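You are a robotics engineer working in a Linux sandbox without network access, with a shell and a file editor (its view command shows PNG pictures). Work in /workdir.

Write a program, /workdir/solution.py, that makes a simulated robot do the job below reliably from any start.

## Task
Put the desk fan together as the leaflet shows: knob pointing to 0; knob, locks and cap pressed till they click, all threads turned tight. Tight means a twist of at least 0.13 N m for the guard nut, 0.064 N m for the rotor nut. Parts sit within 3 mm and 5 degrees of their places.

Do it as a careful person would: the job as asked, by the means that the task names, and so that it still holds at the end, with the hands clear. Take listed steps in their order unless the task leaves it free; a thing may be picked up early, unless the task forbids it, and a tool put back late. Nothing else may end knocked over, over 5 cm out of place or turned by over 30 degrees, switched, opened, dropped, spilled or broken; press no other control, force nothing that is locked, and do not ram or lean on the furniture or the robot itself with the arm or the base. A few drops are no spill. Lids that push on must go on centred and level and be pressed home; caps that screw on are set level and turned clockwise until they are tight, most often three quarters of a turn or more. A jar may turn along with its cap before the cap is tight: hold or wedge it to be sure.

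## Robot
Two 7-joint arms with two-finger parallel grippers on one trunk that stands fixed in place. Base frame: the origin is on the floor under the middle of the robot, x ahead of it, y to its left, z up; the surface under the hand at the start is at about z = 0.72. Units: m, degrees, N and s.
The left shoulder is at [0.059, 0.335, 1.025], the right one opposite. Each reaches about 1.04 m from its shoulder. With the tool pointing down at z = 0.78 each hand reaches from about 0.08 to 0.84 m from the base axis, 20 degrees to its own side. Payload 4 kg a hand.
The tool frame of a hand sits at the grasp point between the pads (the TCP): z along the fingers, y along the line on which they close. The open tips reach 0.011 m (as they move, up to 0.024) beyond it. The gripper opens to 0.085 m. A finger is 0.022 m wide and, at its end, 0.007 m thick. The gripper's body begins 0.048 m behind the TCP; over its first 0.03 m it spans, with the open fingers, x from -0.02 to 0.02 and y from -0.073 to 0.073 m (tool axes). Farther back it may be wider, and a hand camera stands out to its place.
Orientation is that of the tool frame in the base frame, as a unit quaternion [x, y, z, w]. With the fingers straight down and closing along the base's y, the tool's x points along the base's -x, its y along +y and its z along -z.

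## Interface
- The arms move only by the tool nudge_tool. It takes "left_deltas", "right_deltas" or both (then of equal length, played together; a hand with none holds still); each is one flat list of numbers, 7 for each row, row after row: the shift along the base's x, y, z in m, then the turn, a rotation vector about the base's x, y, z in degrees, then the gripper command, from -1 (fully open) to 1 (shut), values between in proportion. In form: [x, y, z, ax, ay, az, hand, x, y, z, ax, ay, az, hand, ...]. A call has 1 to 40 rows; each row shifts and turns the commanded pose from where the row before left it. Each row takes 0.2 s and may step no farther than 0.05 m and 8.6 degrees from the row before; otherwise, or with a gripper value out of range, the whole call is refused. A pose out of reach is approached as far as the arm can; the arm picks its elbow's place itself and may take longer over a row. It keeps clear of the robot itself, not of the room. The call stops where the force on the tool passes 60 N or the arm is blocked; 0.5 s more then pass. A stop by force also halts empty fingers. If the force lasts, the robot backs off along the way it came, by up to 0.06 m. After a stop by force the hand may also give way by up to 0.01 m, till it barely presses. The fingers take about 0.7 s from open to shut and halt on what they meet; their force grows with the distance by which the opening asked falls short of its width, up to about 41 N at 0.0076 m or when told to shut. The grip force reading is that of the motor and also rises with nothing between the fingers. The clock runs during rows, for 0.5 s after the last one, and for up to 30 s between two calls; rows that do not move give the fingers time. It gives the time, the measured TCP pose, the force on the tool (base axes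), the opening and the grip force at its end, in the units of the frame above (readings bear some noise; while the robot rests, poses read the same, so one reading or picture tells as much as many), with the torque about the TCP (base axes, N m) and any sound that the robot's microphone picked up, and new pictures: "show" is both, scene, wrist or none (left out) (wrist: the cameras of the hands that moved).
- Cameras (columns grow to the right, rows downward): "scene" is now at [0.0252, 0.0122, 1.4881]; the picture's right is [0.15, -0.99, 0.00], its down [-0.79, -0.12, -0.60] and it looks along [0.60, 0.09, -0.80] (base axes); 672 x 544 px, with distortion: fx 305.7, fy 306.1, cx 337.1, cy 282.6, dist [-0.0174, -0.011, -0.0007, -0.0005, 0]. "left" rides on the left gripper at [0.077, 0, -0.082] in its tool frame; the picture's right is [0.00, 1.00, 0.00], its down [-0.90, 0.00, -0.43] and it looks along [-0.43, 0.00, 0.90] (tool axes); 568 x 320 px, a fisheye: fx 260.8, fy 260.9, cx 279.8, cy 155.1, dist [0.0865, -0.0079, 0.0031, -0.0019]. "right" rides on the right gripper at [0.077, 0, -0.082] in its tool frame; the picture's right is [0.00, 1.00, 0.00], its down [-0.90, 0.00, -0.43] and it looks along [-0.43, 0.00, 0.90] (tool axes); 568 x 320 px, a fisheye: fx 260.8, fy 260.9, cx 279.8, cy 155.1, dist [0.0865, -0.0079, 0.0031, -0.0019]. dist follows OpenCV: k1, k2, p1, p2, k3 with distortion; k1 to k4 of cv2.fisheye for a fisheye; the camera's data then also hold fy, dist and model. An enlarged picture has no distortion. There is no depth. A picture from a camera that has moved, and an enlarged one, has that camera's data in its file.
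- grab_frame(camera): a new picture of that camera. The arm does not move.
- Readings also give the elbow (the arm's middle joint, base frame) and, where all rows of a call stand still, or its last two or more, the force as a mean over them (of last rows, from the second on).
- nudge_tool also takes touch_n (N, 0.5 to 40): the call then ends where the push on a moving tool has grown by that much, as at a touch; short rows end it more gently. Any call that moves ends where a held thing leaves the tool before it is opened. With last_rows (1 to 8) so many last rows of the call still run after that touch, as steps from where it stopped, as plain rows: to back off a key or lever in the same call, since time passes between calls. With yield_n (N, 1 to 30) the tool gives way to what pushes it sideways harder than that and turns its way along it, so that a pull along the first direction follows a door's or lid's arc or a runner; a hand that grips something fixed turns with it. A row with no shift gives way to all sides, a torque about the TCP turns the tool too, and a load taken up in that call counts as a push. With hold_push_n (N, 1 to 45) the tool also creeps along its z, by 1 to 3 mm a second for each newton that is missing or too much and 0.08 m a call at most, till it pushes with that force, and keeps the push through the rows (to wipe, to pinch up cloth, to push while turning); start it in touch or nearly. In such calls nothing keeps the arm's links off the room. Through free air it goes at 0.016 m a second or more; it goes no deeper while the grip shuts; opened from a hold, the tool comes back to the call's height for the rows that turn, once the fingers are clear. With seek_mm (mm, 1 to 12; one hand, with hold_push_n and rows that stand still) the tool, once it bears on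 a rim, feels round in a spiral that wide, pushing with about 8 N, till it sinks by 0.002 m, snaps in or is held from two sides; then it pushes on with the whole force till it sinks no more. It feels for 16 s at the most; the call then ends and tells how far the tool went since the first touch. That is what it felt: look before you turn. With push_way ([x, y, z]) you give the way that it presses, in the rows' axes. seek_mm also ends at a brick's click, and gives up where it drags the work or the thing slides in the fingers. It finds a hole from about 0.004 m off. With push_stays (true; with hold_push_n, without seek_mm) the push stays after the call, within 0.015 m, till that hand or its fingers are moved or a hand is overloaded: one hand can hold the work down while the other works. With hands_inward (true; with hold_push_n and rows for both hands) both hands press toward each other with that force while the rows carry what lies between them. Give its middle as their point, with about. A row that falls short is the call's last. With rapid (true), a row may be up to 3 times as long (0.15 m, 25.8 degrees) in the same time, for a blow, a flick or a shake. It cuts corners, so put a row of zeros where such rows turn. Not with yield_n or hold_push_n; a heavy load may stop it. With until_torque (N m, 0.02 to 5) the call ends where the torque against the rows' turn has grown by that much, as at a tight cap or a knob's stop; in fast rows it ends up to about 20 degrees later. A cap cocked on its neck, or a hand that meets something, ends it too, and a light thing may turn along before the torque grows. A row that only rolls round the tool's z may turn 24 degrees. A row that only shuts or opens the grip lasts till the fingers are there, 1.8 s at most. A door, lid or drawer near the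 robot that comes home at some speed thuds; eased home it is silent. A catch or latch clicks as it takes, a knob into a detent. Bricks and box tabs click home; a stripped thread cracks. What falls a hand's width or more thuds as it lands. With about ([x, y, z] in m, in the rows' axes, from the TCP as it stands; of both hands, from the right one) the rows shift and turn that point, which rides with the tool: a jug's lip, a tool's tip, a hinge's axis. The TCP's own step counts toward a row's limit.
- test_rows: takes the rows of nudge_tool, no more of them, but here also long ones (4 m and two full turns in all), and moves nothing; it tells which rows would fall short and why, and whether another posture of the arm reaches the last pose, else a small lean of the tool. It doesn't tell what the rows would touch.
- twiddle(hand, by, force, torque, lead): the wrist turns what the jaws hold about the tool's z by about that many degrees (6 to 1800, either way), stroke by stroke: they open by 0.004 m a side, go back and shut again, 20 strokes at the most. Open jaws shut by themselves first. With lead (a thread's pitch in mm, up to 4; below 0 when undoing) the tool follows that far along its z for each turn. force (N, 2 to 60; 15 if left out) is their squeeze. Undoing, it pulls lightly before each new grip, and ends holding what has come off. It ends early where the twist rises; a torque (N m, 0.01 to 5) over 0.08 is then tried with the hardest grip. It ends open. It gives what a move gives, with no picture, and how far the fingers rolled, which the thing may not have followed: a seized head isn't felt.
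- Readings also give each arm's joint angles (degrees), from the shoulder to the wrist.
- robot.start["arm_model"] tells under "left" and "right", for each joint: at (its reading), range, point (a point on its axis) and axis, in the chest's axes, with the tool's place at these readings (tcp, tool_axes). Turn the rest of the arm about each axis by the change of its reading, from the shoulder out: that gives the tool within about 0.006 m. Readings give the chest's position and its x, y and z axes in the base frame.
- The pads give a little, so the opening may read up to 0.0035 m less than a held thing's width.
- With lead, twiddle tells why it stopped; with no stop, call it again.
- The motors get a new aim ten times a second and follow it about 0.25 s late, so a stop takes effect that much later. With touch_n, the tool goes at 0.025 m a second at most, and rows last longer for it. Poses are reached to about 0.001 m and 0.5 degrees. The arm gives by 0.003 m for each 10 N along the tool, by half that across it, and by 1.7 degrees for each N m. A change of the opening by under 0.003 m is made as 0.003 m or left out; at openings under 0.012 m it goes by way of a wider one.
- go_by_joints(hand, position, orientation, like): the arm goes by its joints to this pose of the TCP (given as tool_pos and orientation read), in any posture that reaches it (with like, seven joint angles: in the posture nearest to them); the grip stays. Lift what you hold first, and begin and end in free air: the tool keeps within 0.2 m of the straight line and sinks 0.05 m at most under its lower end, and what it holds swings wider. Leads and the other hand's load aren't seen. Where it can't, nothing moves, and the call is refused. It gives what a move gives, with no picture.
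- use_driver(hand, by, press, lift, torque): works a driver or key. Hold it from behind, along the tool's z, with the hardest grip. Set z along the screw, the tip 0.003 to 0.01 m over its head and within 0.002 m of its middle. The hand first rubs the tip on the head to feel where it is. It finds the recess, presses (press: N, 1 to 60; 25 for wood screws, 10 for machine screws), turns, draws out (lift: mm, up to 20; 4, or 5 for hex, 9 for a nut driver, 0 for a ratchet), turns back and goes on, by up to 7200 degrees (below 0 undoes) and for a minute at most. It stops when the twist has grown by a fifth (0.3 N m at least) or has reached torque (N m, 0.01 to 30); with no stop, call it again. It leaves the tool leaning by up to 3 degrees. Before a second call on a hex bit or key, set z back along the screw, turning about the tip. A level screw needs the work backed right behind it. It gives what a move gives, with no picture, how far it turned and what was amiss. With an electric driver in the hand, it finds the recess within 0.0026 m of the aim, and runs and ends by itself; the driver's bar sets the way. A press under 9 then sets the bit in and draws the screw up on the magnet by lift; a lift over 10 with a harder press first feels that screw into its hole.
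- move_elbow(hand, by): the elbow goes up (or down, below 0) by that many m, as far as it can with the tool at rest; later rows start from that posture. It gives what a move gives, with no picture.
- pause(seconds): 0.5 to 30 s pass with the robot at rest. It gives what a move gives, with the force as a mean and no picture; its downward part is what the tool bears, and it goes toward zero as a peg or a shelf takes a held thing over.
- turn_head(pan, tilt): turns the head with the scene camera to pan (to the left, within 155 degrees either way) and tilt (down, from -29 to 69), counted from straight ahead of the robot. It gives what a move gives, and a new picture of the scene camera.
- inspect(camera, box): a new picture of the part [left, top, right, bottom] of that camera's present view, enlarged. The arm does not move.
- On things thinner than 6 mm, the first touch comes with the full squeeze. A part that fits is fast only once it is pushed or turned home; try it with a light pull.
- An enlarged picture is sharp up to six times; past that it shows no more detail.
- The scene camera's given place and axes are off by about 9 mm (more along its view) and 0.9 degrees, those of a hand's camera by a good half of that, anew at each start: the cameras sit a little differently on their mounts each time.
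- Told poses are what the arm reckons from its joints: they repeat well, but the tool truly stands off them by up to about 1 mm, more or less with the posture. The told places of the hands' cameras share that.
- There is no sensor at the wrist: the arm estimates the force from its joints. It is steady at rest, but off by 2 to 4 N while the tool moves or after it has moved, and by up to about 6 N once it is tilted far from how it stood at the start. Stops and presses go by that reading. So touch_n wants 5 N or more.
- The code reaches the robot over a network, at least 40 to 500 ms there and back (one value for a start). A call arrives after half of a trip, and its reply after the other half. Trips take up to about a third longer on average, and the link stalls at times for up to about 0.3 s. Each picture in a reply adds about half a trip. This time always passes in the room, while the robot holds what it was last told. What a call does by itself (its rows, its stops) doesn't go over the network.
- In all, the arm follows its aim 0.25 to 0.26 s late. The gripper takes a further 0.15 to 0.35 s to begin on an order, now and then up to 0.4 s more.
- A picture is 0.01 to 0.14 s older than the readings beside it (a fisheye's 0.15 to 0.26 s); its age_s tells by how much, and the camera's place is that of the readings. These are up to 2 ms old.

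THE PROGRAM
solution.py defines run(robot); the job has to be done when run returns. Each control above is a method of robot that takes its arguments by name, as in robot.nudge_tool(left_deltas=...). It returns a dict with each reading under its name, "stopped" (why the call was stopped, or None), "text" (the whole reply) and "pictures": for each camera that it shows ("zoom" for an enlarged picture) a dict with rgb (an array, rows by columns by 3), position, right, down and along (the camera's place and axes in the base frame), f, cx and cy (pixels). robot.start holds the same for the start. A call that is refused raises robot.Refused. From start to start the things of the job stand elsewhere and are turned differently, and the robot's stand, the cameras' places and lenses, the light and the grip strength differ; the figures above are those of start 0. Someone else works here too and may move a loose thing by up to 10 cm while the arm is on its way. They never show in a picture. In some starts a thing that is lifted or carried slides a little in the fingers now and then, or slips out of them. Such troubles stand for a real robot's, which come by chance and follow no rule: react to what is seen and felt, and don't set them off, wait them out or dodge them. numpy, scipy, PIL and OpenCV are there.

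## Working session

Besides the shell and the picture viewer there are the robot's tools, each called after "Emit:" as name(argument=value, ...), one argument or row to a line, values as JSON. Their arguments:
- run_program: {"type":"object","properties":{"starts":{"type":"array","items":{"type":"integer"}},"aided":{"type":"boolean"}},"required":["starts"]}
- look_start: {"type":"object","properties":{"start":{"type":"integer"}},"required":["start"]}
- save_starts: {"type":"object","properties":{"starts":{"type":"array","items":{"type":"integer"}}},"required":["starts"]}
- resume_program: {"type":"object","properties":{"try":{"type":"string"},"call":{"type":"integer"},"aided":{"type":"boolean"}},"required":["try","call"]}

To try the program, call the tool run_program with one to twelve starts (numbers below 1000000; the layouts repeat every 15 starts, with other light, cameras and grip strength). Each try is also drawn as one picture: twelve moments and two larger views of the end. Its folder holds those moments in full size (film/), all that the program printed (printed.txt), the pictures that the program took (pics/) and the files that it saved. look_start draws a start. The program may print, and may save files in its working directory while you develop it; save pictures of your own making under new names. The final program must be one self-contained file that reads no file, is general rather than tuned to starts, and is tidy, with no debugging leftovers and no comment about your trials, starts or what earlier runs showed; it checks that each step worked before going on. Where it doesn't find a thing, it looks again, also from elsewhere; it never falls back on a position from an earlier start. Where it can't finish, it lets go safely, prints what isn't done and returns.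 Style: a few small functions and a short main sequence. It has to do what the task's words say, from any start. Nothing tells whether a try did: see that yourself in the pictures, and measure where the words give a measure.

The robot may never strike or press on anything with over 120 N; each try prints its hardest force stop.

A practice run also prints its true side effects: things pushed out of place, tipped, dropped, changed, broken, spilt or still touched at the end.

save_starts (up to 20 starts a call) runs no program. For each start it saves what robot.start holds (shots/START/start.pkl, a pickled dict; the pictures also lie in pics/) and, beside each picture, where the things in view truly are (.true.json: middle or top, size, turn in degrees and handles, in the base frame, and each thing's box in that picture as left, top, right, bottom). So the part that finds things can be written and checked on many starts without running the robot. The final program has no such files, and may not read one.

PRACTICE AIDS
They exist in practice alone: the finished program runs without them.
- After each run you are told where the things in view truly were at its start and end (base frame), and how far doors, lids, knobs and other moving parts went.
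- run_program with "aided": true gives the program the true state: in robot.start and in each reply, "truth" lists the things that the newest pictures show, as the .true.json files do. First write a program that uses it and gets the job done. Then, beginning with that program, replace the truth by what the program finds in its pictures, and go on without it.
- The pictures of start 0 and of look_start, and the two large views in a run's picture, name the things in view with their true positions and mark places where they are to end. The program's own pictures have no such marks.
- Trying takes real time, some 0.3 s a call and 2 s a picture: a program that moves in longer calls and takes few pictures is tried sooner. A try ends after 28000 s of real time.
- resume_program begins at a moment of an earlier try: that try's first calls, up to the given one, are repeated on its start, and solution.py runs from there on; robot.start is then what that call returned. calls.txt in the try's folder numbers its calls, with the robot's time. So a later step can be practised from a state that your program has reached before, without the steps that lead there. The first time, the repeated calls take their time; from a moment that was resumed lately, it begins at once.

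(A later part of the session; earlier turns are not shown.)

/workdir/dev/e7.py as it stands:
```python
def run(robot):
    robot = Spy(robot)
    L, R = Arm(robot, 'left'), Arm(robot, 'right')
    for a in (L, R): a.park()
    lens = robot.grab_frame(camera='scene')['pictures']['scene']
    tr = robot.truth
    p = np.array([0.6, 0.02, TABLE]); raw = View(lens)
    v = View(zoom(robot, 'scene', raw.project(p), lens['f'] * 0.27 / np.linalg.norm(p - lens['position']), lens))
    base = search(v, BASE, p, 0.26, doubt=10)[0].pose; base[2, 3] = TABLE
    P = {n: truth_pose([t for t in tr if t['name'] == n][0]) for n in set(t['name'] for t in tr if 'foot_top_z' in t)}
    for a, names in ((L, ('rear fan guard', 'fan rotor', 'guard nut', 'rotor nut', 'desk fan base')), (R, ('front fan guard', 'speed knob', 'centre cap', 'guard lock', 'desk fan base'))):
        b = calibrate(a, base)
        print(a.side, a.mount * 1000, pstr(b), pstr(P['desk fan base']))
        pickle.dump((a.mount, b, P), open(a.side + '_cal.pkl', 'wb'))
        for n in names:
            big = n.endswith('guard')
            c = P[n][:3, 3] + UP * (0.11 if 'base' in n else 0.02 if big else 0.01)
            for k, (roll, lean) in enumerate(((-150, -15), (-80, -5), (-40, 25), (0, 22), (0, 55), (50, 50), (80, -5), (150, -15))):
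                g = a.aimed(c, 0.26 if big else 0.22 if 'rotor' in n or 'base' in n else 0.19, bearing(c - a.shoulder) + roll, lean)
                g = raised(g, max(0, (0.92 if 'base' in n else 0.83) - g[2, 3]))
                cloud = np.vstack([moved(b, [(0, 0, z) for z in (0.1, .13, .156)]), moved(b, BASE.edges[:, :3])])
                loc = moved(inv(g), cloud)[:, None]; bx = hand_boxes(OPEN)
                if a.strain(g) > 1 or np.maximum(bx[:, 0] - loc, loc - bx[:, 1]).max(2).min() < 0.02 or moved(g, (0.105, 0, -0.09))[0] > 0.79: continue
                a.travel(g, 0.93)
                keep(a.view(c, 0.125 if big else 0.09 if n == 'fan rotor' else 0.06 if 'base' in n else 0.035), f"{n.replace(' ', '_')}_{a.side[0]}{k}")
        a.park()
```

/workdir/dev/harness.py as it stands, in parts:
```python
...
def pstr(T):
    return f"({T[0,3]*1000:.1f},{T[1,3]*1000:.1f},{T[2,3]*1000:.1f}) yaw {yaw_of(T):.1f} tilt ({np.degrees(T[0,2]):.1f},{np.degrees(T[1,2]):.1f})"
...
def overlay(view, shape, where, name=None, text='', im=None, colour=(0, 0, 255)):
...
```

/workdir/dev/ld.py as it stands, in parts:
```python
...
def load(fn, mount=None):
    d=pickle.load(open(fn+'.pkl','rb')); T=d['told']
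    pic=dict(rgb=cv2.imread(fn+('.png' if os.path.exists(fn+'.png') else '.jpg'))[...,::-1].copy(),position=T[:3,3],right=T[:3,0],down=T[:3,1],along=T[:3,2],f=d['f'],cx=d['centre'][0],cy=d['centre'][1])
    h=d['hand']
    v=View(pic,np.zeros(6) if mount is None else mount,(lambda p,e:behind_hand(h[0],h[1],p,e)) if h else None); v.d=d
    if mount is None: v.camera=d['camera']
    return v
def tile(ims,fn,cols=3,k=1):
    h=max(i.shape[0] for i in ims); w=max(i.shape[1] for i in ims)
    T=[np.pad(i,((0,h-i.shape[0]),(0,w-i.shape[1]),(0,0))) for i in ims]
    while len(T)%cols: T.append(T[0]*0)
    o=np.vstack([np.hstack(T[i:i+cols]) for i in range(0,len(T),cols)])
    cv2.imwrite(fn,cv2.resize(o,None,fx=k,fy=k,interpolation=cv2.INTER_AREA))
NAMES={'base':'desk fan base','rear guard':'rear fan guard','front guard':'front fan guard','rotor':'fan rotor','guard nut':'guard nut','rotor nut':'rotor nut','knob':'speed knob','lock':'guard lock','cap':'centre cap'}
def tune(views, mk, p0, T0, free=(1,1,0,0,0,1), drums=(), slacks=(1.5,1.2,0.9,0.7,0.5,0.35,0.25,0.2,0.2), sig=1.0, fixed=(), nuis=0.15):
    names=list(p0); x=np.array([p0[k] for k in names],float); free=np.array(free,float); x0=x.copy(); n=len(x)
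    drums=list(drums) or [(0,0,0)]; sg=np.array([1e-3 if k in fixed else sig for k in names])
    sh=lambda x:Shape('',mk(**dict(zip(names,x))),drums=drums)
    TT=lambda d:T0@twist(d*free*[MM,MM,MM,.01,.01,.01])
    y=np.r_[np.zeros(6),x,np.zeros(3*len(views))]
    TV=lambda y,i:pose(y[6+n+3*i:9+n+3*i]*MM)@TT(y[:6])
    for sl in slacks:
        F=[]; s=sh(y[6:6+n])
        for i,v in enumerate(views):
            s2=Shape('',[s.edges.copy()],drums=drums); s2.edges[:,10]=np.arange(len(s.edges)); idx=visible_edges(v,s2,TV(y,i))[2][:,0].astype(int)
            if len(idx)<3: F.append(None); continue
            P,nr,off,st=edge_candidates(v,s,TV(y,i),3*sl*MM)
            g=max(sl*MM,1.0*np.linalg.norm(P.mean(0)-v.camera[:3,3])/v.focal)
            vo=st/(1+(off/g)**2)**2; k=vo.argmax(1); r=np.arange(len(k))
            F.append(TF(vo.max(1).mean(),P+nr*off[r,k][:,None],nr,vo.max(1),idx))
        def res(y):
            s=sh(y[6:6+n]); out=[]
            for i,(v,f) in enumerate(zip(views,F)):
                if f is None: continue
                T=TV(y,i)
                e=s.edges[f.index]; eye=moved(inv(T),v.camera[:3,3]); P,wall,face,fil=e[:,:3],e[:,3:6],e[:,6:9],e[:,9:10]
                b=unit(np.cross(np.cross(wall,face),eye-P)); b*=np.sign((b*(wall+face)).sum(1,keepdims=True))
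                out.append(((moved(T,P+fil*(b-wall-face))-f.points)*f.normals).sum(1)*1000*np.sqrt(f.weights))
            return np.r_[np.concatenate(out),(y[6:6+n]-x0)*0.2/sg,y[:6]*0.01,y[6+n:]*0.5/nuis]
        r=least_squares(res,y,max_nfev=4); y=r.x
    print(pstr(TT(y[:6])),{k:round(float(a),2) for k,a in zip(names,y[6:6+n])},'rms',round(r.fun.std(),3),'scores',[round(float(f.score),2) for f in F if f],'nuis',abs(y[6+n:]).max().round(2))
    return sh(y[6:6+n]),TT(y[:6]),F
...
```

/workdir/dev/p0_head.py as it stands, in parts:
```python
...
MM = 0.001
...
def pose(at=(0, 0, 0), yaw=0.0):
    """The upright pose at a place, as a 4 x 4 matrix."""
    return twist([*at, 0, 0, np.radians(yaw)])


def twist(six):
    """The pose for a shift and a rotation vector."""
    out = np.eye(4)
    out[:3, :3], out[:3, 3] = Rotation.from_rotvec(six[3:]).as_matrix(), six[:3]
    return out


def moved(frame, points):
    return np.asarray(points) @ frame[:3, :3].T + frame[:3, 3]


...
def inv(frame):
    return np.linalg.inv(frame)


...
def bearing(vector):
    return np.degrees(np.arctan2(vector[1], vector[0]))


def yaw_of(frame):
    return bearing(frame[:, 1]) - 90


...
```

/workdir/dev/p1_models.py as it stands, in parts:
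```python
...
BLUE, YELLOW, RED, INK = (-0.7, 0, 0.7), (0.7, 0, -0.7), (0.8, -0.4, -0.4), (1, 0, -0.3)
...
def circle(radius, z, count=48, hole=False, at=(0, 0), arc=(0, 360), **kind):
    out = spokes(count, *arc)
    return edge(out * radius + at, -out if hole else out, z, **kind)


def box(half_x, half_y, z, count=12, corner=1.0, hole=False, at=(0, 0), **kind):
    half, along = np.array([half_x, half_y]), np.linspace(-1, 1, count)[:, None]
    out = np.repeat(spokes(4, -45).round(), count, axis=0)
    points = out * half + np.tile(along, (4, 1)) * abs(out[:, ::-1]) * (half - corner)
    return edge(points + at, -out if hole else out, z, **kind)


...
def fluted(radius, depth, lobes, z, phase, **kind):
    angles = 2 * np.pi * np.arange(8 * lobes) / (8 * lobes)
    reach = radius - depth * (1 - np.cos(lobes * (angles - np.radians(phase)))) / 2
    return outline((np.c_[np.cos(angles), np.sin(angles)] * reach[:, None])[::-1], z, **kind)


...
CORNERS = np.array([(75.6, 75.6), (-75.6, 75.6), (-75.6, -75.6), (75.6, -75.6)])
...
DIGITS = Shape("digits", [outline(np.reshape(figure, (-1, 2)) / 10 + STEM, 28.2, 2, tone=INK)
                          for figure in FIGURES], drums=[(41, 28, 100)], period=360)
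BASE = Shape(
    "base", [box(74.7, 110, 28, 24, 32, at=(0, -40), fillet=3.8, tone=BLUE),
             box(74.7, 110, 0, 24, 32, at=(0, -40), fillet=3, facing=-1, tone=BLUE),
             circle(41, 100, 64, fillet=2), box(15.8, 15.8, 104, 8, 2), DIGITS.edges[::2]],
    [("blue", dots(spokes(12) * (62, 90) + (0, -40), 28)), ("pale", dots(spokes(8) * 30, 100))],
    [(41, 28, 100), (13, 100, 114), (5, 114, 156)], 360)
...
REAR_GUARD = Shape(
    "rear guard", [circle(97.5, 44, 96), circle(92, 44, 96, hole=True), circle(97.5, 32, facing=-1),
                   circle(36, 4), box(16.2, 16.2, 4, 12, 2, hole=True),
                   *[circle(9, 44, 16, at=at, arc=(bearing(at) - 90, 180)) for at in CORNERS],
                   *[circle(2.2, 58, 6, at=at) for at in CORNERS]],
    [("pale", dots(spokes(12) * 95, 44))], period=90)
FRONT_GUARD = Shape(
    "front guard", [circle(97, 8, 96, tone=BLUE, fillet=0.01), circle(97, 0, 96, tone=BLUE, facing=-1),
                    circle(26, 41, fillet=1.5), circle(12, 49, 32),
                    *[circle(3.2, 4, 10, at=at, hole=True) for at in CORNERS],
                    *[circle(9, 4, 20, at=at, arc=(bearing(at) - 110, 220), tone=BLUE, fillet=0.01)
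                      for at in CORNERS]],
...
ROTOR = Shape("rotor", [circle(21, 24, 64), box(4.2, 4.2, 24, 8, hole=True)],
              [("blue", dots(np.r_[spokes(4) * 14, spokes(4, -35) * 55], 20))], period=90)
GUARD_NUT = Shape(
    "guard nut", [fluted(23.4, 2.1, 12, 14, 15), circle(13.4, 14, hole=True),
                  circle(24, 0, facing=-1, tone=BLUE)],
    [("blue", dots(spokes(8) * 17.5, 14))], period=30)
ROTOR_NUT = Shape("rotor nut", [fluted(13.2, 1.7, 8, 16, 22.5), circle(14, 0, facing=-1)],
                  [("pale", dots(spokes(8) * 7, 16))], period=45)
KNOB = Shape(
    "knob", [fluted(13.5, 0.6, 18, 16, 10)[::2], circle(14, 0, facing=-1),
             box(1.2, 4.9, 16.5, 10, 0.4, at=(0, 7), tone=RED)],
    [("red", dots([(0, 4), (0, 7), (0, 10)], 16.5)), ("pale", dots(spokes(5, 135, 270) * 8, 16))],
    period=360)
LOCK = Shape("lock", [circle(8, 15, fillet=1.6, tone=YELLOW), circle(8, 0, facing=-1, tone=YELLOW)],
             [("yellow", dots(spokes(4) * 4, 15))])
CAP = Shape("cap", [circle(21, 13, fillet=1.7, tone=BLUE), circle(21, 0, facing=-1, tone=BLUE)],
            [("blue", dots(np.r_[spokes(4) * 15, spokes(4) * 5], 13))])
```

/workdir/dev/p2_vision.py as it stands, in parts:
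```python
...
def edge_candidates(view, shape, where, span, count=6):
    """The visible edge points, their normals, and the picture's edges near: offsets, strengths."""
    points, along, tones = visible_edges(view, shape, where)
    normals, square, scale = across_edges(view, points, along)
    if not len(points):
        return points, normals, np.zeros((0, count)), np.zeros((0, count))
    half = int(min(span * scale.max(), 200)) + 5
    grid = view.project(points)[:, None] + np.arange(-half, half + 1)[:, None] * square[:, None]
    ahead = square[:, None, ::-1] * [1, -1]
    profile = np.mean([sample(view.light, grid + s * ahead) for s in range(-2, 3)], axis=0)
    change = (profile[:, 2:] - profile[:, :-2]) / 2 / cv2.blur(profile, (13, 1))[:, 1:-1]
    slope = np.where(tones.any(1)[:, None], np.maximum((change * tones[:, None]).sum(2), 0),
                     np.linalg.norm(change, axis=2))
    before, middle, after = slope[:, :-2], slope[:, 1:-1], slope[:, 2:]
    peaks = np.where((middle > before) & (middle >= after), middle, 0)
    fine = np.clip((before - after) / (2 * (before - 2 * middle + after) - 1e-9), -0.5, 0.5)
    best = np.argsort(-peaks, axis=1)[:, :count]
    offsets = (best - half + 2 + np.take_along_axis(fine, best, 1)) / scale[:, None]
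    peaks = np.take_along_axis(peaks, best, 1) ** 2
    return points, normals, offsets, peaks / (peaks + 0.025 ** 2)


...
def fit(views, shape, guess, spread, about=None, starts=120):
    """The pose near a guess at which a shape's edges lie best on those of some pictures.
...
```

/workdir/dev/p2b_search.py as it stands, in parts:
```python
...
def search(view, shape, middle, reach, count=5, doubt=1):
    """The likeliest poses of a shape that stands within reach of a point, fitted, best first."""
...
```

View /tmp/a.png

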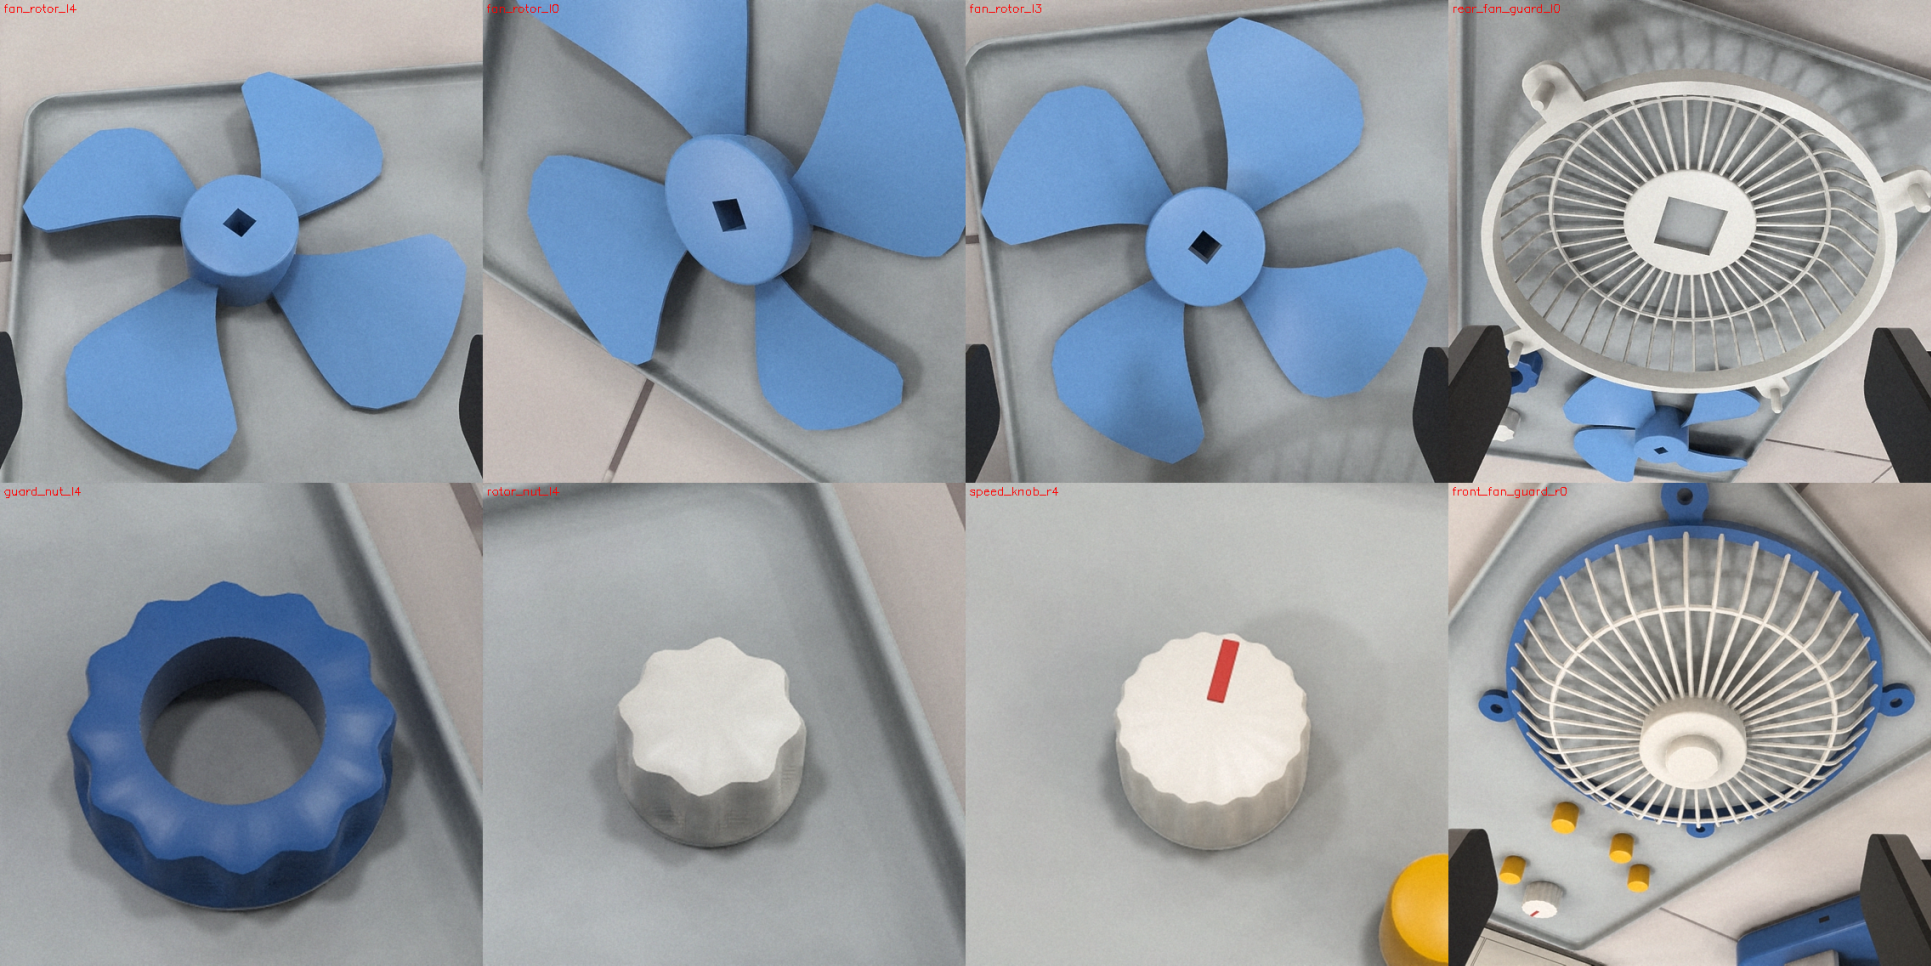

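```bash
cat > /tmp/t5.py <<'E'
exec(open('/workdir/dev/ld.py').read())
import sys
def views(run,name,side):
    d=f'/workdir/runs/{run}/'; m,b,P=pickle.load(open(d+side+'_cal.pkl','rb'))
    S=[]
    for fn in glob.glob(d+f'cal_{side}_*.pkl'):
        v=load(fn[:-4],m); S.append((v,fit([v],DIGITS,b,(3,3,3,.5,.5,1.5),b@pose((0.012,-0.11,0.028)))))
    b0=P['desk fan base']
    def misses(x):
        mount,where=twist(x[:6]),b0@twist([*x[6:8],0,0,0,x[8]]); out=[x[:6]/np.repeat([.006,.01],3),x[8:]/0.003]
        for view,seen in S:
            back=view.camera@inv(view.told@mount)@where@inv(seen.pose)
            out.append(((moved(back,seen.points)-seen.points)*seen.normals).sum(1)*np.sqrt(seen.weights/seen.weights.sum())/(0.3*MM))
        return np.concatenate(out)
    m=least_squares(misses,np.zeros(9),x_scale=MM).x[:6]
    vs=[load(f[:-4],m) for f in sorted(glob.glob(d+name.replace(' ','_')+f'_{side[0]}?.pkl'))]
    T=P[name].copy()
    if run.endswith('39') and name=='rear fan guard': T[:2,3]=.415,.24
    return vs,T
def prep(run,name,side,sh,thr=0.3):
    vs,T=views(run,name,side); F=[fit([v],sh,T,(3,3,1,0,0,1.5)) for v in vs]
    vs=[v for v,f in zip(vs,F) if f.score>thr and len(f.points)>0.25*len(sh.edges)]
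    return vs,fit(vs,sh,T,(2,2,1,0,0,1.5)).pose
if __name__=='__main__':
  ims=[]
  for run in ('012_start18','012_start39'):
    print(run); Z=(1,1,1,0,0,1); K=dict(nuis=0.4,sig=2)
    def mk(ro,ri,zr,zl,rh,zh,hs,rl,zlug,c,rp,zp):
        C=np.sign(CORNERS)*c
        return [circle(ro,zr,96),circle(ri,zr,96,hole=True),circle(ro,zl,48,facing=-1),circle(ri,zl,48,facing=-1,hole=True),circle(rh,zh,48),box(hs,hs,zh,hole=True,count=12,corner=2),box(hs,hs,0,hole=True,count=12,corner=2,facing=-1)]+[circle(rp,zp,8,at=q) for q in C]+[circle(rl,zlug,12,at=q,arc=(bearing(q)-90,180)) for q in C]
    vs,T=prep(run,'rear fan guard','left',REAR_GUARD); sh,T,F=tune(vs,mk,dict(ro=97,ri=92,zr=44,zl=33,rh=36,zh=3.5,hs=16.2,rl=9,zlug=44,c=75.6,rp=2.2,zp=58),T,Z,**K); ims.append(overlay(vs[0],sh,T))
    def mk(ro,ri,zr,rh,zh,rb,zb,rl,zlug,c,re):
        C=np.sign(CORNERS)*c
        return [circle(ro,zr,96,tone=BLUE,fillet=.01),circle(ro,0,96,tone=BLUE,facing=-1),circle(rh,zh,48,fillet=1.5),circle(rb,zb,32)]+[circle(re,zlug,12,at=q,hole=True) for q in C]+[circle(rl,zlug,16,at=q,arc=(bearing(q)-120,240),tone=BLUE,fillet=.01) for q in C]+[circle(rl,0,16,at=q,arc=(bearing(q)-120,240),tone=BLUE,facing=-1) for q in C]
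    vs,T=prep(run,'front fan guard','right',FRONT_GUARD); sh,T,F=tune(vs,mk,dict(ro=97,ri=91,zr=8,rh=26,zh=41,rb=12,zb=49,rl=9,zlug=4,c=75.6,re=3.2),T,Z,drums=FRONT_GUARD.drums,**K); ims.append(overlay(vs[0],sh,T))
    def mk(r,z,hs,zh,f): return [circle(r,z,64,fillet=f),box(hs,hs,zh,count=8,hole=True)]
    vs,T=prep(run,'fan rotor','left',ROTOR); sh,T,F=tune(vs,mk,dict(r=21,z=24,hs=4.2,zh=24,f=1),T,**K)
    def mk(r,d,z,ri,rb): return [fluted(r,d,12,z,15),circle(ri,z,48,hole=True),circle(ri,0,48,hole=True,facing=-1),circle(rb,0,48,facing=-1,tone=BLUE)]
    vs,T=prep(run,'guard nut','left',GUARD_NUT); sh,T,F=tune(vs,mk,dict(r=23.4,d=2,z=14,ri=13.3,rb=24),T,Z,**K); ims.append(overlay(vs[0],sh,T))
    def mk(r,d,z,rb): return [fluted(r,d,8,z,22.5),circle(rb,0,48,facing=-1)]
    vs,T=prep(run,'rotor nut','left',ROTOR_NUT); sh,T,F=tune(vs,mk,dict(r=13.4,d=1.8,z=16,rb=14),T,Z,**K)
    def mk(r,d,z,rb,hx,hy,cy,zp): return [fluted(r,d,18,z,10),circle(rb,0,48,facing=-1),box(hx,hy,zp,count=6,corner=.4,at=(0,cy),tone=RED)]
    vs,T=prep(run,'speed knob','right',KNOB); sh,T,F=tune(vs,mk,dict(r=13.6,d=.7,z=16,rb=14,hx=1.2,hy=5,cy=7,zp=16.5),T,Z,**K); ims.append(overlay(vs[0],sh,T))
    def mk(r,z,f,fb): return [circle(r,z,48,fillet=f,tone=YELLOW),circle(r,0,48,facing=-1,fillet=fb,tone=YELLOW)]
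    vs,T=prep(run,'guard lock','right',LOCK,.2); sh,T,F=tune(vs,mk,dict(r=8,z=15,f=1,fb=.3),T,(1,1,1,0,0,0),**K); ims.append(overlay(vs[0],sh,T))
    def mk(r,z,f,fb): return [circle(r,z,48,fillet=f,tone=BLUE),circle(r,0,48,facing=-1,fillet=fb,tone=BLUE)]
    vs,T=prep(run,'centre cap','right',CAP,.2); sh,T,F=tune(vs,mk,dict(r=21,z=13,f=1,fb=.3),T,(1,1,1,0,0,0),**K); ims.append(overlay(vs[0],sh,T))
    def mk(hx,hy,cy,zt,fp,rm,zm,fm,hb,zb,rc,zc,rs,zs,hq,zq):
        return [box(hx,hy,zt,count=30,corner=32,fillet=fp,at=(0,cy),tone=BLUE),circle(rm,zm,64,fillet=fm),box(hb,hb,zb,10,2),circle(rc,zc,32),circle(rs,zs,16),box(hq,hq,zq,4,1)]
    for side in ('left','right'):
        vs,T=prep(run,'desk fan base',side,BASE,.2); sh,T,F=tune(vs,mk,dict(hx=74.7,hy=109.7,cy=-40,zt=28,fp=3.8,rm=41,zm=100,fm=2,hb=15.8,zb=104,rc=11.5,zc=114,rs=7,zs=122,hq=3.8,zq=147),T,drums=BASE.drums[:1],nuis=.4,sig=1)
    ims.append(overlay(vs[0],sh,T))
    if run.endswith('18'): tile(ims,'/tmp/a.png',4,.85)
E
python3 /tmp/t5.py
```

```text
012_start18
(494.7,237.2,721.9) yaw -88.6 tilt (0.0,0.0) {'ro': 96.83, 'ri': 91.71, 'zr': 46.07, 'zl': 34.11, 'rh': 35.62, 'zh': 6.87, 'hs': 16.22, 'rl': 8.85, 'zlug': 45.69, 'c': 75.48, 'rp': 1.8, 'zp': 60.12} rms 0.104 scores [0.74, 0.69, 0.82, 0.8, 0.79, 0.77, 0.77, 0.8] nuis 0.65
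(503.5,-269.3,724.7) yaw -89.8 tilt (0.0,0.0) {'ro': 96.09, 'ri': 91.0, 'zr': 8.27, 'rh': 25.67, 'zh': 41.0, 'rb': 11.98, 'zb': 48.51, 'rl': 9.15, 'zlug': 4.21, 'c': 75.11, 're': 2.99} rms 0.134 scores [0.5, 0.62, 0.81, 0.77, 0.72, 0.56, 0.56, 0.47] nuis 0.99
(690.5,277.0,725.6) yaw -43.7 tilt (0.0,0.0) {'r': 20.73, 'z': 25.57, 'hs': 4.17, 'zh': 24.95, 'f': 1.88} rms 0.084 scores [0.88, 0.88, 0.85, 0.9, 0.89, 0.88, 0.87, 0.83] nuis 0.56
(648.5,153.2,725.8) yaw -88.6 tilt (0.0,0.0) {'r': 23.24, 'd': 2.29, 'z': 12.68, 'ri': 13.26, 'rb': 23.73} rms 0.064 scores [0.77, 0.76, 0.81, 0.81, 0.65, 0.65, 0.64] nuis 0.4
(723.5,154.9,724.4) yaw -88.6 tilt (0.0,0.0) {'r': 13.01, 'd': 1.76, 'z': 15.4, 'rb': 13.85} rms 0.058 scores [0.88, 0.8, 0.94, 0.94, 0.8, 0.81, 0.87] nuis 0.59
(729.3,-192.6,724.0) yaw -112.7 tilt (0.0,0.0) {'r': 13.33, 'd': 0.62, 'z': 16.22, 'rb': 13.82, 'hx': 1.17, 'hy': 4.84, 'cy': 6.84, 'zp': 16.96} rms 0.062 scores [0.84, 0.79, 0.83, 0.74, 0.84, 0.8, 0.79, 0.71] nuis 0.6
(676.8,-283.7,724.0) yaw -214.0 tilt (0.0,0.0) {'r': 7.61, 'z': 15.7, 'f': 2.29, 'fb': 1.07} rms 0.089 scores [0.77, 0.63, 0.65, 0.69, 0.78, 0.78, 0.81, 0.85] nuis 0.58
(725.9,-308.9,724.7) yaw -90.0 tilt (0.0,0.0) {'r': 20.4, 'z': 13.27, 'f': 3.79, 'fb': 0.17} rms 0.084 scores [0.67, 0.63, 0.62, 0.62, 0.6, 0.54, 0.52, 0.59] nuis 0.39
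(565.1,10.1,719.9) yaw 77.0 tilt (0.0,0.0) {'hx': 74.0, 'hy': 108.76, 'cy': -39.96, 'zt': 29.71, 'fp': 3.57, 'rm': 40.59, 'zm': 100.53, 'fm': 2.23, 'hb': 15.72, 'zb': 105.03, 'rc': 11.23, 'zc': 116.02, 'rs': 6.94, 'zs': 122.71, 'hq': 3.82, 'zq': 147.09} rms 0.07 scores [0.65, 0.7, 0.59, 0.63, 0.51] nuis 0.4
(565.0,10.9,718.9) yaw 77.0 tilt (0.0,0.0) {'hx': 74.13, 'hy': 108.9, 'cy': -40.31, 'zt': 28.95, 'fp': 3.54, 'rm': 40.43, 'zm': 100.56, 'fm': 1.85, 'hb': 15.64, 'zb': 104.95, 'rc': 12.31, 'zc': 115.45, 'rs': 6.95, 'zs': 122.69, 'hq': 3.5, 'zq': 147.54} rms 0.076 scores [0.46, 0.62, 0.43, 0.42, 0.49, 0.47] nuis 0.34
012_start39Traceback (most recent call last):
  File "/tmp/t5.py", line 31, in <module>
    vs,T=prep(run,'rear fan guard','left',REAR_GUARD); sh,T,F=tune(vs,mk,dict(ro=97,ri=92,zr=44,zl=33,rh=36,zh=3.5,hs=16.2,rl=9,zlug=44,c=75.6,rp=2.2,zp=58),T,Z,**K); ims.append(overlay(vs[0],sh,T))
         ~~~~^^^^^^^^^^^^^^^^^^^^^^^^^^^^^^^^^^^^^^^^
  File "/tmp/t5.py", line 23, in prep
    return vs,fit(vs,sh,T,(2,2,1,0,0,1.5)).pose
              ~~~^^^^^^^^^^^^^^^^^^^^^^^^^
  File "<string>", line 105, in fit
IndexError: list index out of range
```

View /tmp/a.png

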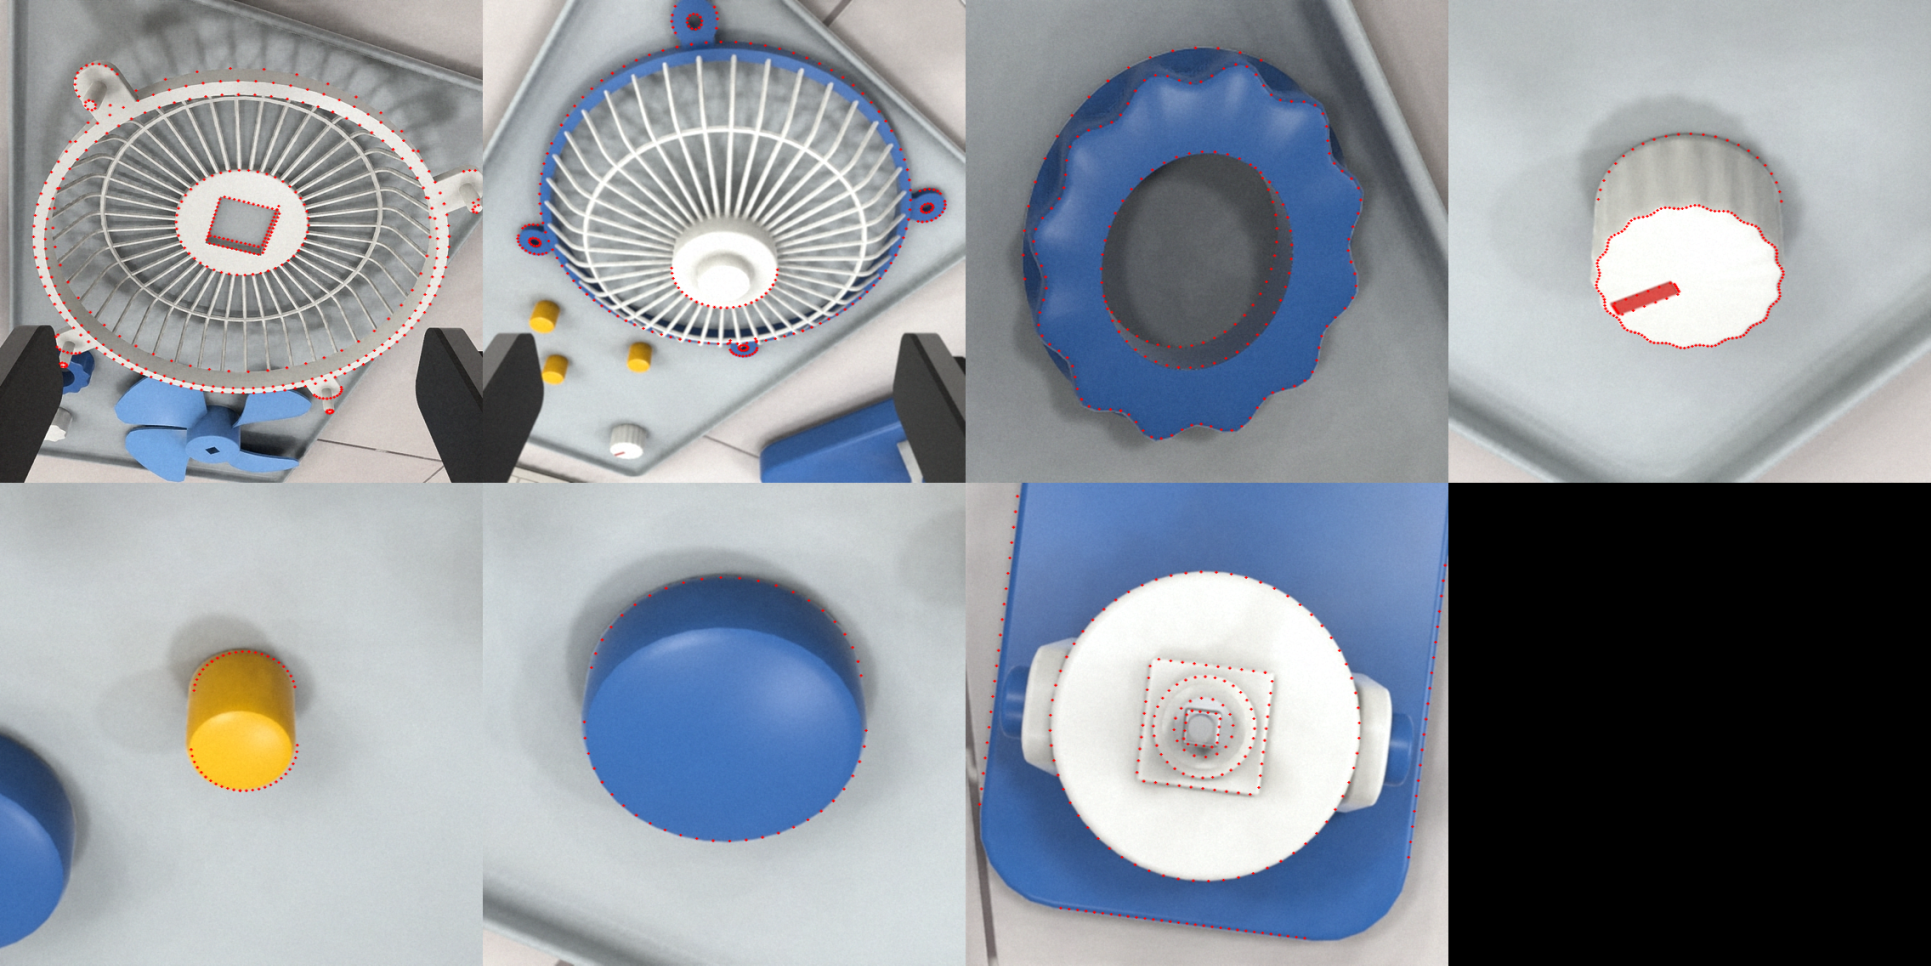

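```bash
cd /workdir/dev; python3 - <<'E'
s=open('p2_vision.py').read()
old=s[s.index("    slope = np.where(tones"):s.index("    before, middle, after")]
s=s.replace(old,'''    tint = (cv2.blur(change, (7, 1)) * tones[:, None]).sum(2)
    fitting = np.where(tones.any(1)[:, None], np.clip(tint / 0.012, 0, 1), 1)
    slope = np.linalg.norm(change, axis=2)
''').replace("(middle >= after), middle, 0)","(middle >= after), middle * fitting[:, 1:-1], 0)")
open('p2_vision.py','w').write(s)
s=open('/tmp/t5.py').read()
s=s.replace("    if run.endswith('39') and name=='rear fan guard': T[:2,3]=.415,.24","    if run.endswith('39') and name=='rear fan guard': T[:2,3]=.415,.24; vs=vs[1:]")
s=s.replace("(3,3,1,0,0,1.5)) for v in vs]","(3,3,2,0,0,1.5)) for v in vs]").replace("ro=97,ri=92,zr=44,zl=33,rh=36,zh=3.5,hs=16.2,rl=9,zlug=44,c=75.6,rp=2.2,zp=58),T,Z,","ro=97,ri=92,zr=44,zl=32,rh=36,zh=4,hs=16.2,rl=9,zlug=44,c=75.6,rp=2.2,zp=58),T,Z,fixed=['zr'],").replace("box(hs,hs,0,hole=True,count=12,corner=2,facing=-1)]","]").replace("thr=0.3","thr=0.2")
s=s.replace("    vs=[v for v,f in zip(vs,F) if","    if max(f.score for f in F)<thr: print('lost',name,[round(f.score,2) for f in F]); T=search(vs[2],sh,T[:3,3],.05)[0].pose; print(pstr(T)); F=[fit([v],sh,T,(3,3,2,0,0,1.5)) for v in vs]\n    vs=[v for v,f in zip(vs,F) if")
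s=s.replace("'rms',round(r.fun.std(),3),","")
open('/tmp/t5.py','w').write(s)
E
sed -i "s/,'rms',round(r.fun.std(),3),'scores',\[round(float(f.score),2) for f in F if f\]/,'score',round(np.mean([f.score for f in F if f]),2),len(F)/" ld.py; python3 /tmp/t5.py | tr -d "'"
```

```text
012_start18
(494.7,237.2,724.0) yaw -88.6 tilt (0.0,0.0) {ro: 96.84, ri: 91.72, zr: 44.0, zl: 32.03, rh: 35.62, zh: 4.81, hs: 16.18, rl: 8.85, zlug: 43.62, c: 75.49, rp: 1.8, zp: 58.05} score 0.81 8 nuis 0.64
(503.5,-269.3,723.5) yaw -89.8 tilt (0.0,0.0) {ro: 96.14, ri: 91.0, zr: 9.4, rh: 25.68, zh: 42.18, rb: 11.99, zb: 48.88, rl: 9.22, zlug: 5.39, c: 75.13, re: 2.99} score 0.67 8 nuis 0.98
(690.5,277.0,725.8) yaw -43.7 tilt (0.0,0.0) {r: 20.73, z: 25.38, hs: 4.17, zh: 24.76, f: 1.87} score 0.87 8 nuis 0.56
(648.5,153.2,725.8) yaw -88.6 tilt (0.0,0.0) {r: 23.24, d: 2.29, z: 12.7, ri: 13.27, rb: 23.73} score 0.73 7 nuis 0.4
(723.5,154.9,724.4) yaw -88.6 tilt (0.0,0.0) {r: 13.01, d: 1.76, z: 15.4, rb: 13.85} score 0.86 7 nuis 0.59
(729.3,-192.6,724.0) yaw -112.7 tilt (0.0,0.0) {r: 13.33, d: 0.62, z: 16.21, rb: 13.82, hx: 1.2, hy: 4.88, cy: 6.84, zp: 16.92} score 0.79 8 nuis 0.6
(676.8,-283.7,724.6) yaw -214.0 tilt (0.0,0.0) {r: 7.52, z: 14.11, f: 0.77, fb: -1.41} score 0.65 8 nuis 0.55
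(726.0,-308.9,721.5) yaw -90.0 tilt (0.0,0.0) {r: 20.34, z: 16.18, f: 3.12, fb: 3.27} score 0.66 8 nuis 0.38
(565.1,10.1,719.9) yaw 77.0 tilt (0.0,0.0) {hx: 73.94, hy: 108.73, cy: -39.97, zt: 29.72, fp: 3.44, rm: 40.6, zm: 100.48, fm: 2.23, hb: 15.72, zb: 104.99, rc: 11.21, zc: 115.97, rs: 6.93, zs: 122.68, hq: 3.74, zq: 147.31} score 0.62 5 nuis 0.39
(565.0,10.9,719.1) yaw 77.0 tilt (0.0,0.0) {hx: 74.56, hy: 109.34, cy: -40.53, zt: 28.74, fp: 4.37, rm: 40.43, zm: 100.4, fm: 1.83, hb: 15.64, zb: 104.81, rc: 12.3, zc: 115.57, rs: 6.94, zs: 122.55, hq: 3.47, zq: 147.39} score 0.51 6 nuis 0.37
012_start39
(413.9,238.9,723.8) yaw -89.2 tilt (0.0,0.0) {ro: 96.74, ri: 92.05, zr: 44.0, zl: 32.35, rh: 36.19, zh: 3.48, hs: 16.2, rl: 8.94, zlug: 42.21, c: 75.86, rp: 2.42, zp: 56.56} score 0.14 5 nuis 0.35
(456.5,-263.6,724.6) yaw -93.3 tilt (0.0,0.0) {ro: 97.13, ri: 91.0, zr: 9.28, rh: 25.93, zh: 42.3, rb: 11.83, zb: 49.07, rl: 9.4, zlug: 5.18, c: 75.88, re: 3.12} score 0.81 8 nuis 0.82
(626.1,306.6,723.1) yaw -43.6 tilt (0.0,0.0) {r: 20.81, z: 24.07, hs: 4.17, zh: 24.78, f: -0.2} score 0.82 8 nuis 1.41
(583.7,183.0,723.0) yaw -88.6 tilt (0.0,0.0) {r: 23.4, d: 2.3, z: 12.72, ri: 13.34, rb: 23.87} score 0.7 8 nuis 0.99
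(658.8,184.5,721.3) yaw -88.5 tilt (0.0,0.0) {r: 13.11, d: 1.77, z: 15.51, rb: 13.95} score 0.86 7 nuis 0.41
(682.0,-231.1,723.8) yaw -93.3 tilt (0.0,0.0) {r: 13.55, d: 0.64, z: 15.9, rb: 14.22, hx: 1.25, hy: 5.0, cy: 6.98, zp: 16.59} score 0.89 8 nuis 0.65
(609.5,-190.8,723.1) yaw -93.0 tilt (0.0,0.0) {r: 7.77, z: 17.66, f: 4.54, fb: 0.13} score 0.64 8 nuis 0.62
(706.2,-357.6,722.2) yaw -144.0 tilt (0.0,0.0) {r: 20.86, z: 16.28, f: 4.92, fb: 2.02} score 0.65 8 nuis 0.47
(600.9,19.9,717.4) yaw -102.3 tilt (0.0,0.0) {hx: 74.68, hy: 109.53, cy: -40.16, zt: 28.68, fp: 4.4, rm: 40.94, zm: 99.98, fm: 2.43, hb: 15.74, zb: 104.28, rc: 11.54, zc: 114.85, rs: 6.98, zs: 122.4, hq: 3.68, zq: 148.01} score 0.56 4 nuis 0.54
(600.9,19.5,720.4) yaw -102.5 tilt (0.0,0.0) {hx: 75.28, hy: 110.02, cy: -39.68, zt: 27.04, fp: 4.35, rm: 41.25, zm: 99.1, fm: 2.42, hb: 15.94, zb: 103.6, rc: 12.69, zc: 115.2, rs: 7.01, zs: 121.93, hq: 3.92, zq: 146.58} score 0.76 3 nuis 0.24
```

```bash
cd /workdir/dev; python3 - <<'E'
s=open('/tmp/t5.py').read()
i=s.index("        for view,seen in S:\n"); j=s.index("        return np.concatenate(out)")
s=s[:i]+'''        for view,seen in S:
            e=inv(where)@view.told@mount@inv(view.camera)@seen.pose; sp=np.array([.012,-.11,.028])
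            out.append(np.r_[(moved(e,sp)-sp)/(.4*MM),yaw_of(e)/.15])
'''+s[j:]
s=s.replace("vs=vs[1:]","vs=vs[1:]; T=search(vs[2],REAR_GUARD,T[:3,3],.05)[0].pose").replace("def mk(r,z,f,fb): return [circle(r,z,48,fillet=f,tone=YELLOW),circle(r,0,48,facing=-1,fillet=fb,","def mk(r,z,f): return [circle(r,z,48,fillet=f,tone=YELLOW),circle(r,0,48,facing=-1,").replace("def mk(r,z,f,fb): return [circle(r,z,48,fillet=f,tone=BLUE),circle(r,0,48,facing=-1,fillet=fb,","def mk(r,z,f): return [circle(r,z,48,fillet=f,tone=BLUE),circle(r,0,48,facing=-1,").replace(",fb=.3","")
open('/tmp/t5.py','w').write(s)
E
python3 /tmp/t5.py | tr -d "'" | sed 's/ yaw [^{]*/ /'
```

```text
012_start18
(494.7,237.2,724.0) {ro: 96.94, ri: 91.82, zr: 44.0, zl: 32.01, rh: 35.66, zh: 4.77, hs: 16.2, rl: 8.87, zlug: 43.59, c: 75.57, rp: 1.81, zp: 58.07} score 0.79 8 nuis 0.68
(503.5,-269.3,723.4) {ro: 96.57, ri: 91.0, zr: 9.47, rh: 25.8, zh: 42.37, rb: 12.02, zb: 49.0, rl: 9.26, zlug: 5.43, c: 75.47, re: 3.01} score 0.67 8 nuis 0.97
(690.6,277.1,726.1) {r: 20.73, z: 25.12, hs: 4.17, zh: 24.69, f: 1.58} score 0.87 8 nuis 0.53
(648.6,153.2,725.6) {r: 23.28, d: 2.29, z: 12.73, ri: 13.29, rb: 23.78} score 0.73 7 nuis 0.4
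(723.5,154.9,724.4) {r: 13.03, d: 1.76, z: 15.41, rb: 13.86} score 0.86 7 nuis 0.58
(729.4,-192.6,724.5) {r: 13.41, d: 0.62, z: 15.66, rb: 14.04, hx: 1.21, hy: 4.91, cy: 6.88, zp: 16.37} score 0.81 8 nuis 0.54
(676.8,-283.7,723.5) {r: 7.58, z: 15.37, f: 1.16} score 0.65 8 nuis 0.34
(726.0,-308.9,724.4) {r: 20.52, z: 13.19, f: 3.35} score 0.66 8 nuis 0.38
(565.1,10.1,720.1) {hx: 74.0, hy: 108.82, cy: -40.04, zt: 29.55, fp: 3.36, rm: 40.65, zm: 100.43, fm: 2.33, hb: 15.73, zb: 104.88, rc: 11.22, zc: 115.87, rs: 6.95, zs: 122.56, hq: 3.69, zq: 147.3} score 0.63 5 nuis 0.37
(565.0,10.9,719.4) {hx: 74.73, hy: 109.7, cy: -40.62, zt: 28.39, fp: 4.23, rm: 40.64, zm: 100.2, fm: 1.94, hb: 15.72, zb: 104.56, rc: 12.38, zc: 115.3, rs: 6.99, zs: 122.39, hq: 3.49, zq: 147.37} score 0.49 6 nuis 0.4
012_start39
(429.7,267.1,722.5) {ro: 97.34, ri: 92.18, zr: 44.0, zl: 31.96, rh: 35.84, zh: 4.57, hs: 16.23, rl: 8.98, zlug: 43.26, c: 75.87, rp: 1.83, zp: 58.25} score 0.79 7 nuis 1.31
(456.5,-263.6,724.5) {ro: 96.75, ri: 91.0, zr: 9.43, rh: 25.86, zh: 42.11, rb: 12.0, zb: 49.0, rl: 9.37, zlug: 5.27, c: 75.6, re: 3.12} score 0.76 8 nuis 0.99
(626.0,306.5,723.0) {r: 20.87, z: 24.34, hs: 4.18, zh: 24.58, f: 0.62} score 0.81 8 nuis 0.73
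(583.7,182.9,722.9) {r: 23.41, d: 2.31, z: 12.73, ri: 13.35, rb: 23.89} score 0.7 8 nuis 1.13
(658.8,184.5,721.2) {r: 13.11, d: 1.77, z: 15.53, rb: 13.96} score 0.85 7 nuis 0.45
(682.0,-231.2,723.9) {r: 13.49, d: 0.63, z: 15.8, rb: 14.14, hx: 1.25, hy: 4.98, cy: 6.94, zp: 16.5} score 0.88 8 nuis 0.69
(609.4,-190.8,723.5) {r: 7.79, z: 17.17, f: 4.07} score 0.62 8 nuis 0.84
(706.3,-357.6,723.5) {r: 20.8, z: 14.72, f: 4.75} score 0.66 8 nuis 0.47
(600.9,19.9,717.2) {hx: 74.63, hy: 109.53, cy: -40.16, zt: 29.01, fp: 4.29, rm: 40.95, zm: 99.99, fm: 2.24, hb: 15.77, zb: 104.42, rc: 11.44, zc: 114.52, rs: 6.98, zs: 122.48, hq: 3.82, zq: 147.38} score 0.55 4 nuis 0.57
(601.0,19.6,719.5) {hx: 75.32, hy: 109.88, cy: -39.81, zt: 27.16, fp: 4.52, rm: 41.15, zm: 99.36, fm: 2.25, hb: 15.89, zb: 104.1, rc: 12.66, zc: 115.57, rs: 6.95, zs: 122.3, hq: 3.62, zq: 146.53} score 0.7 3 nuis 0.34
```

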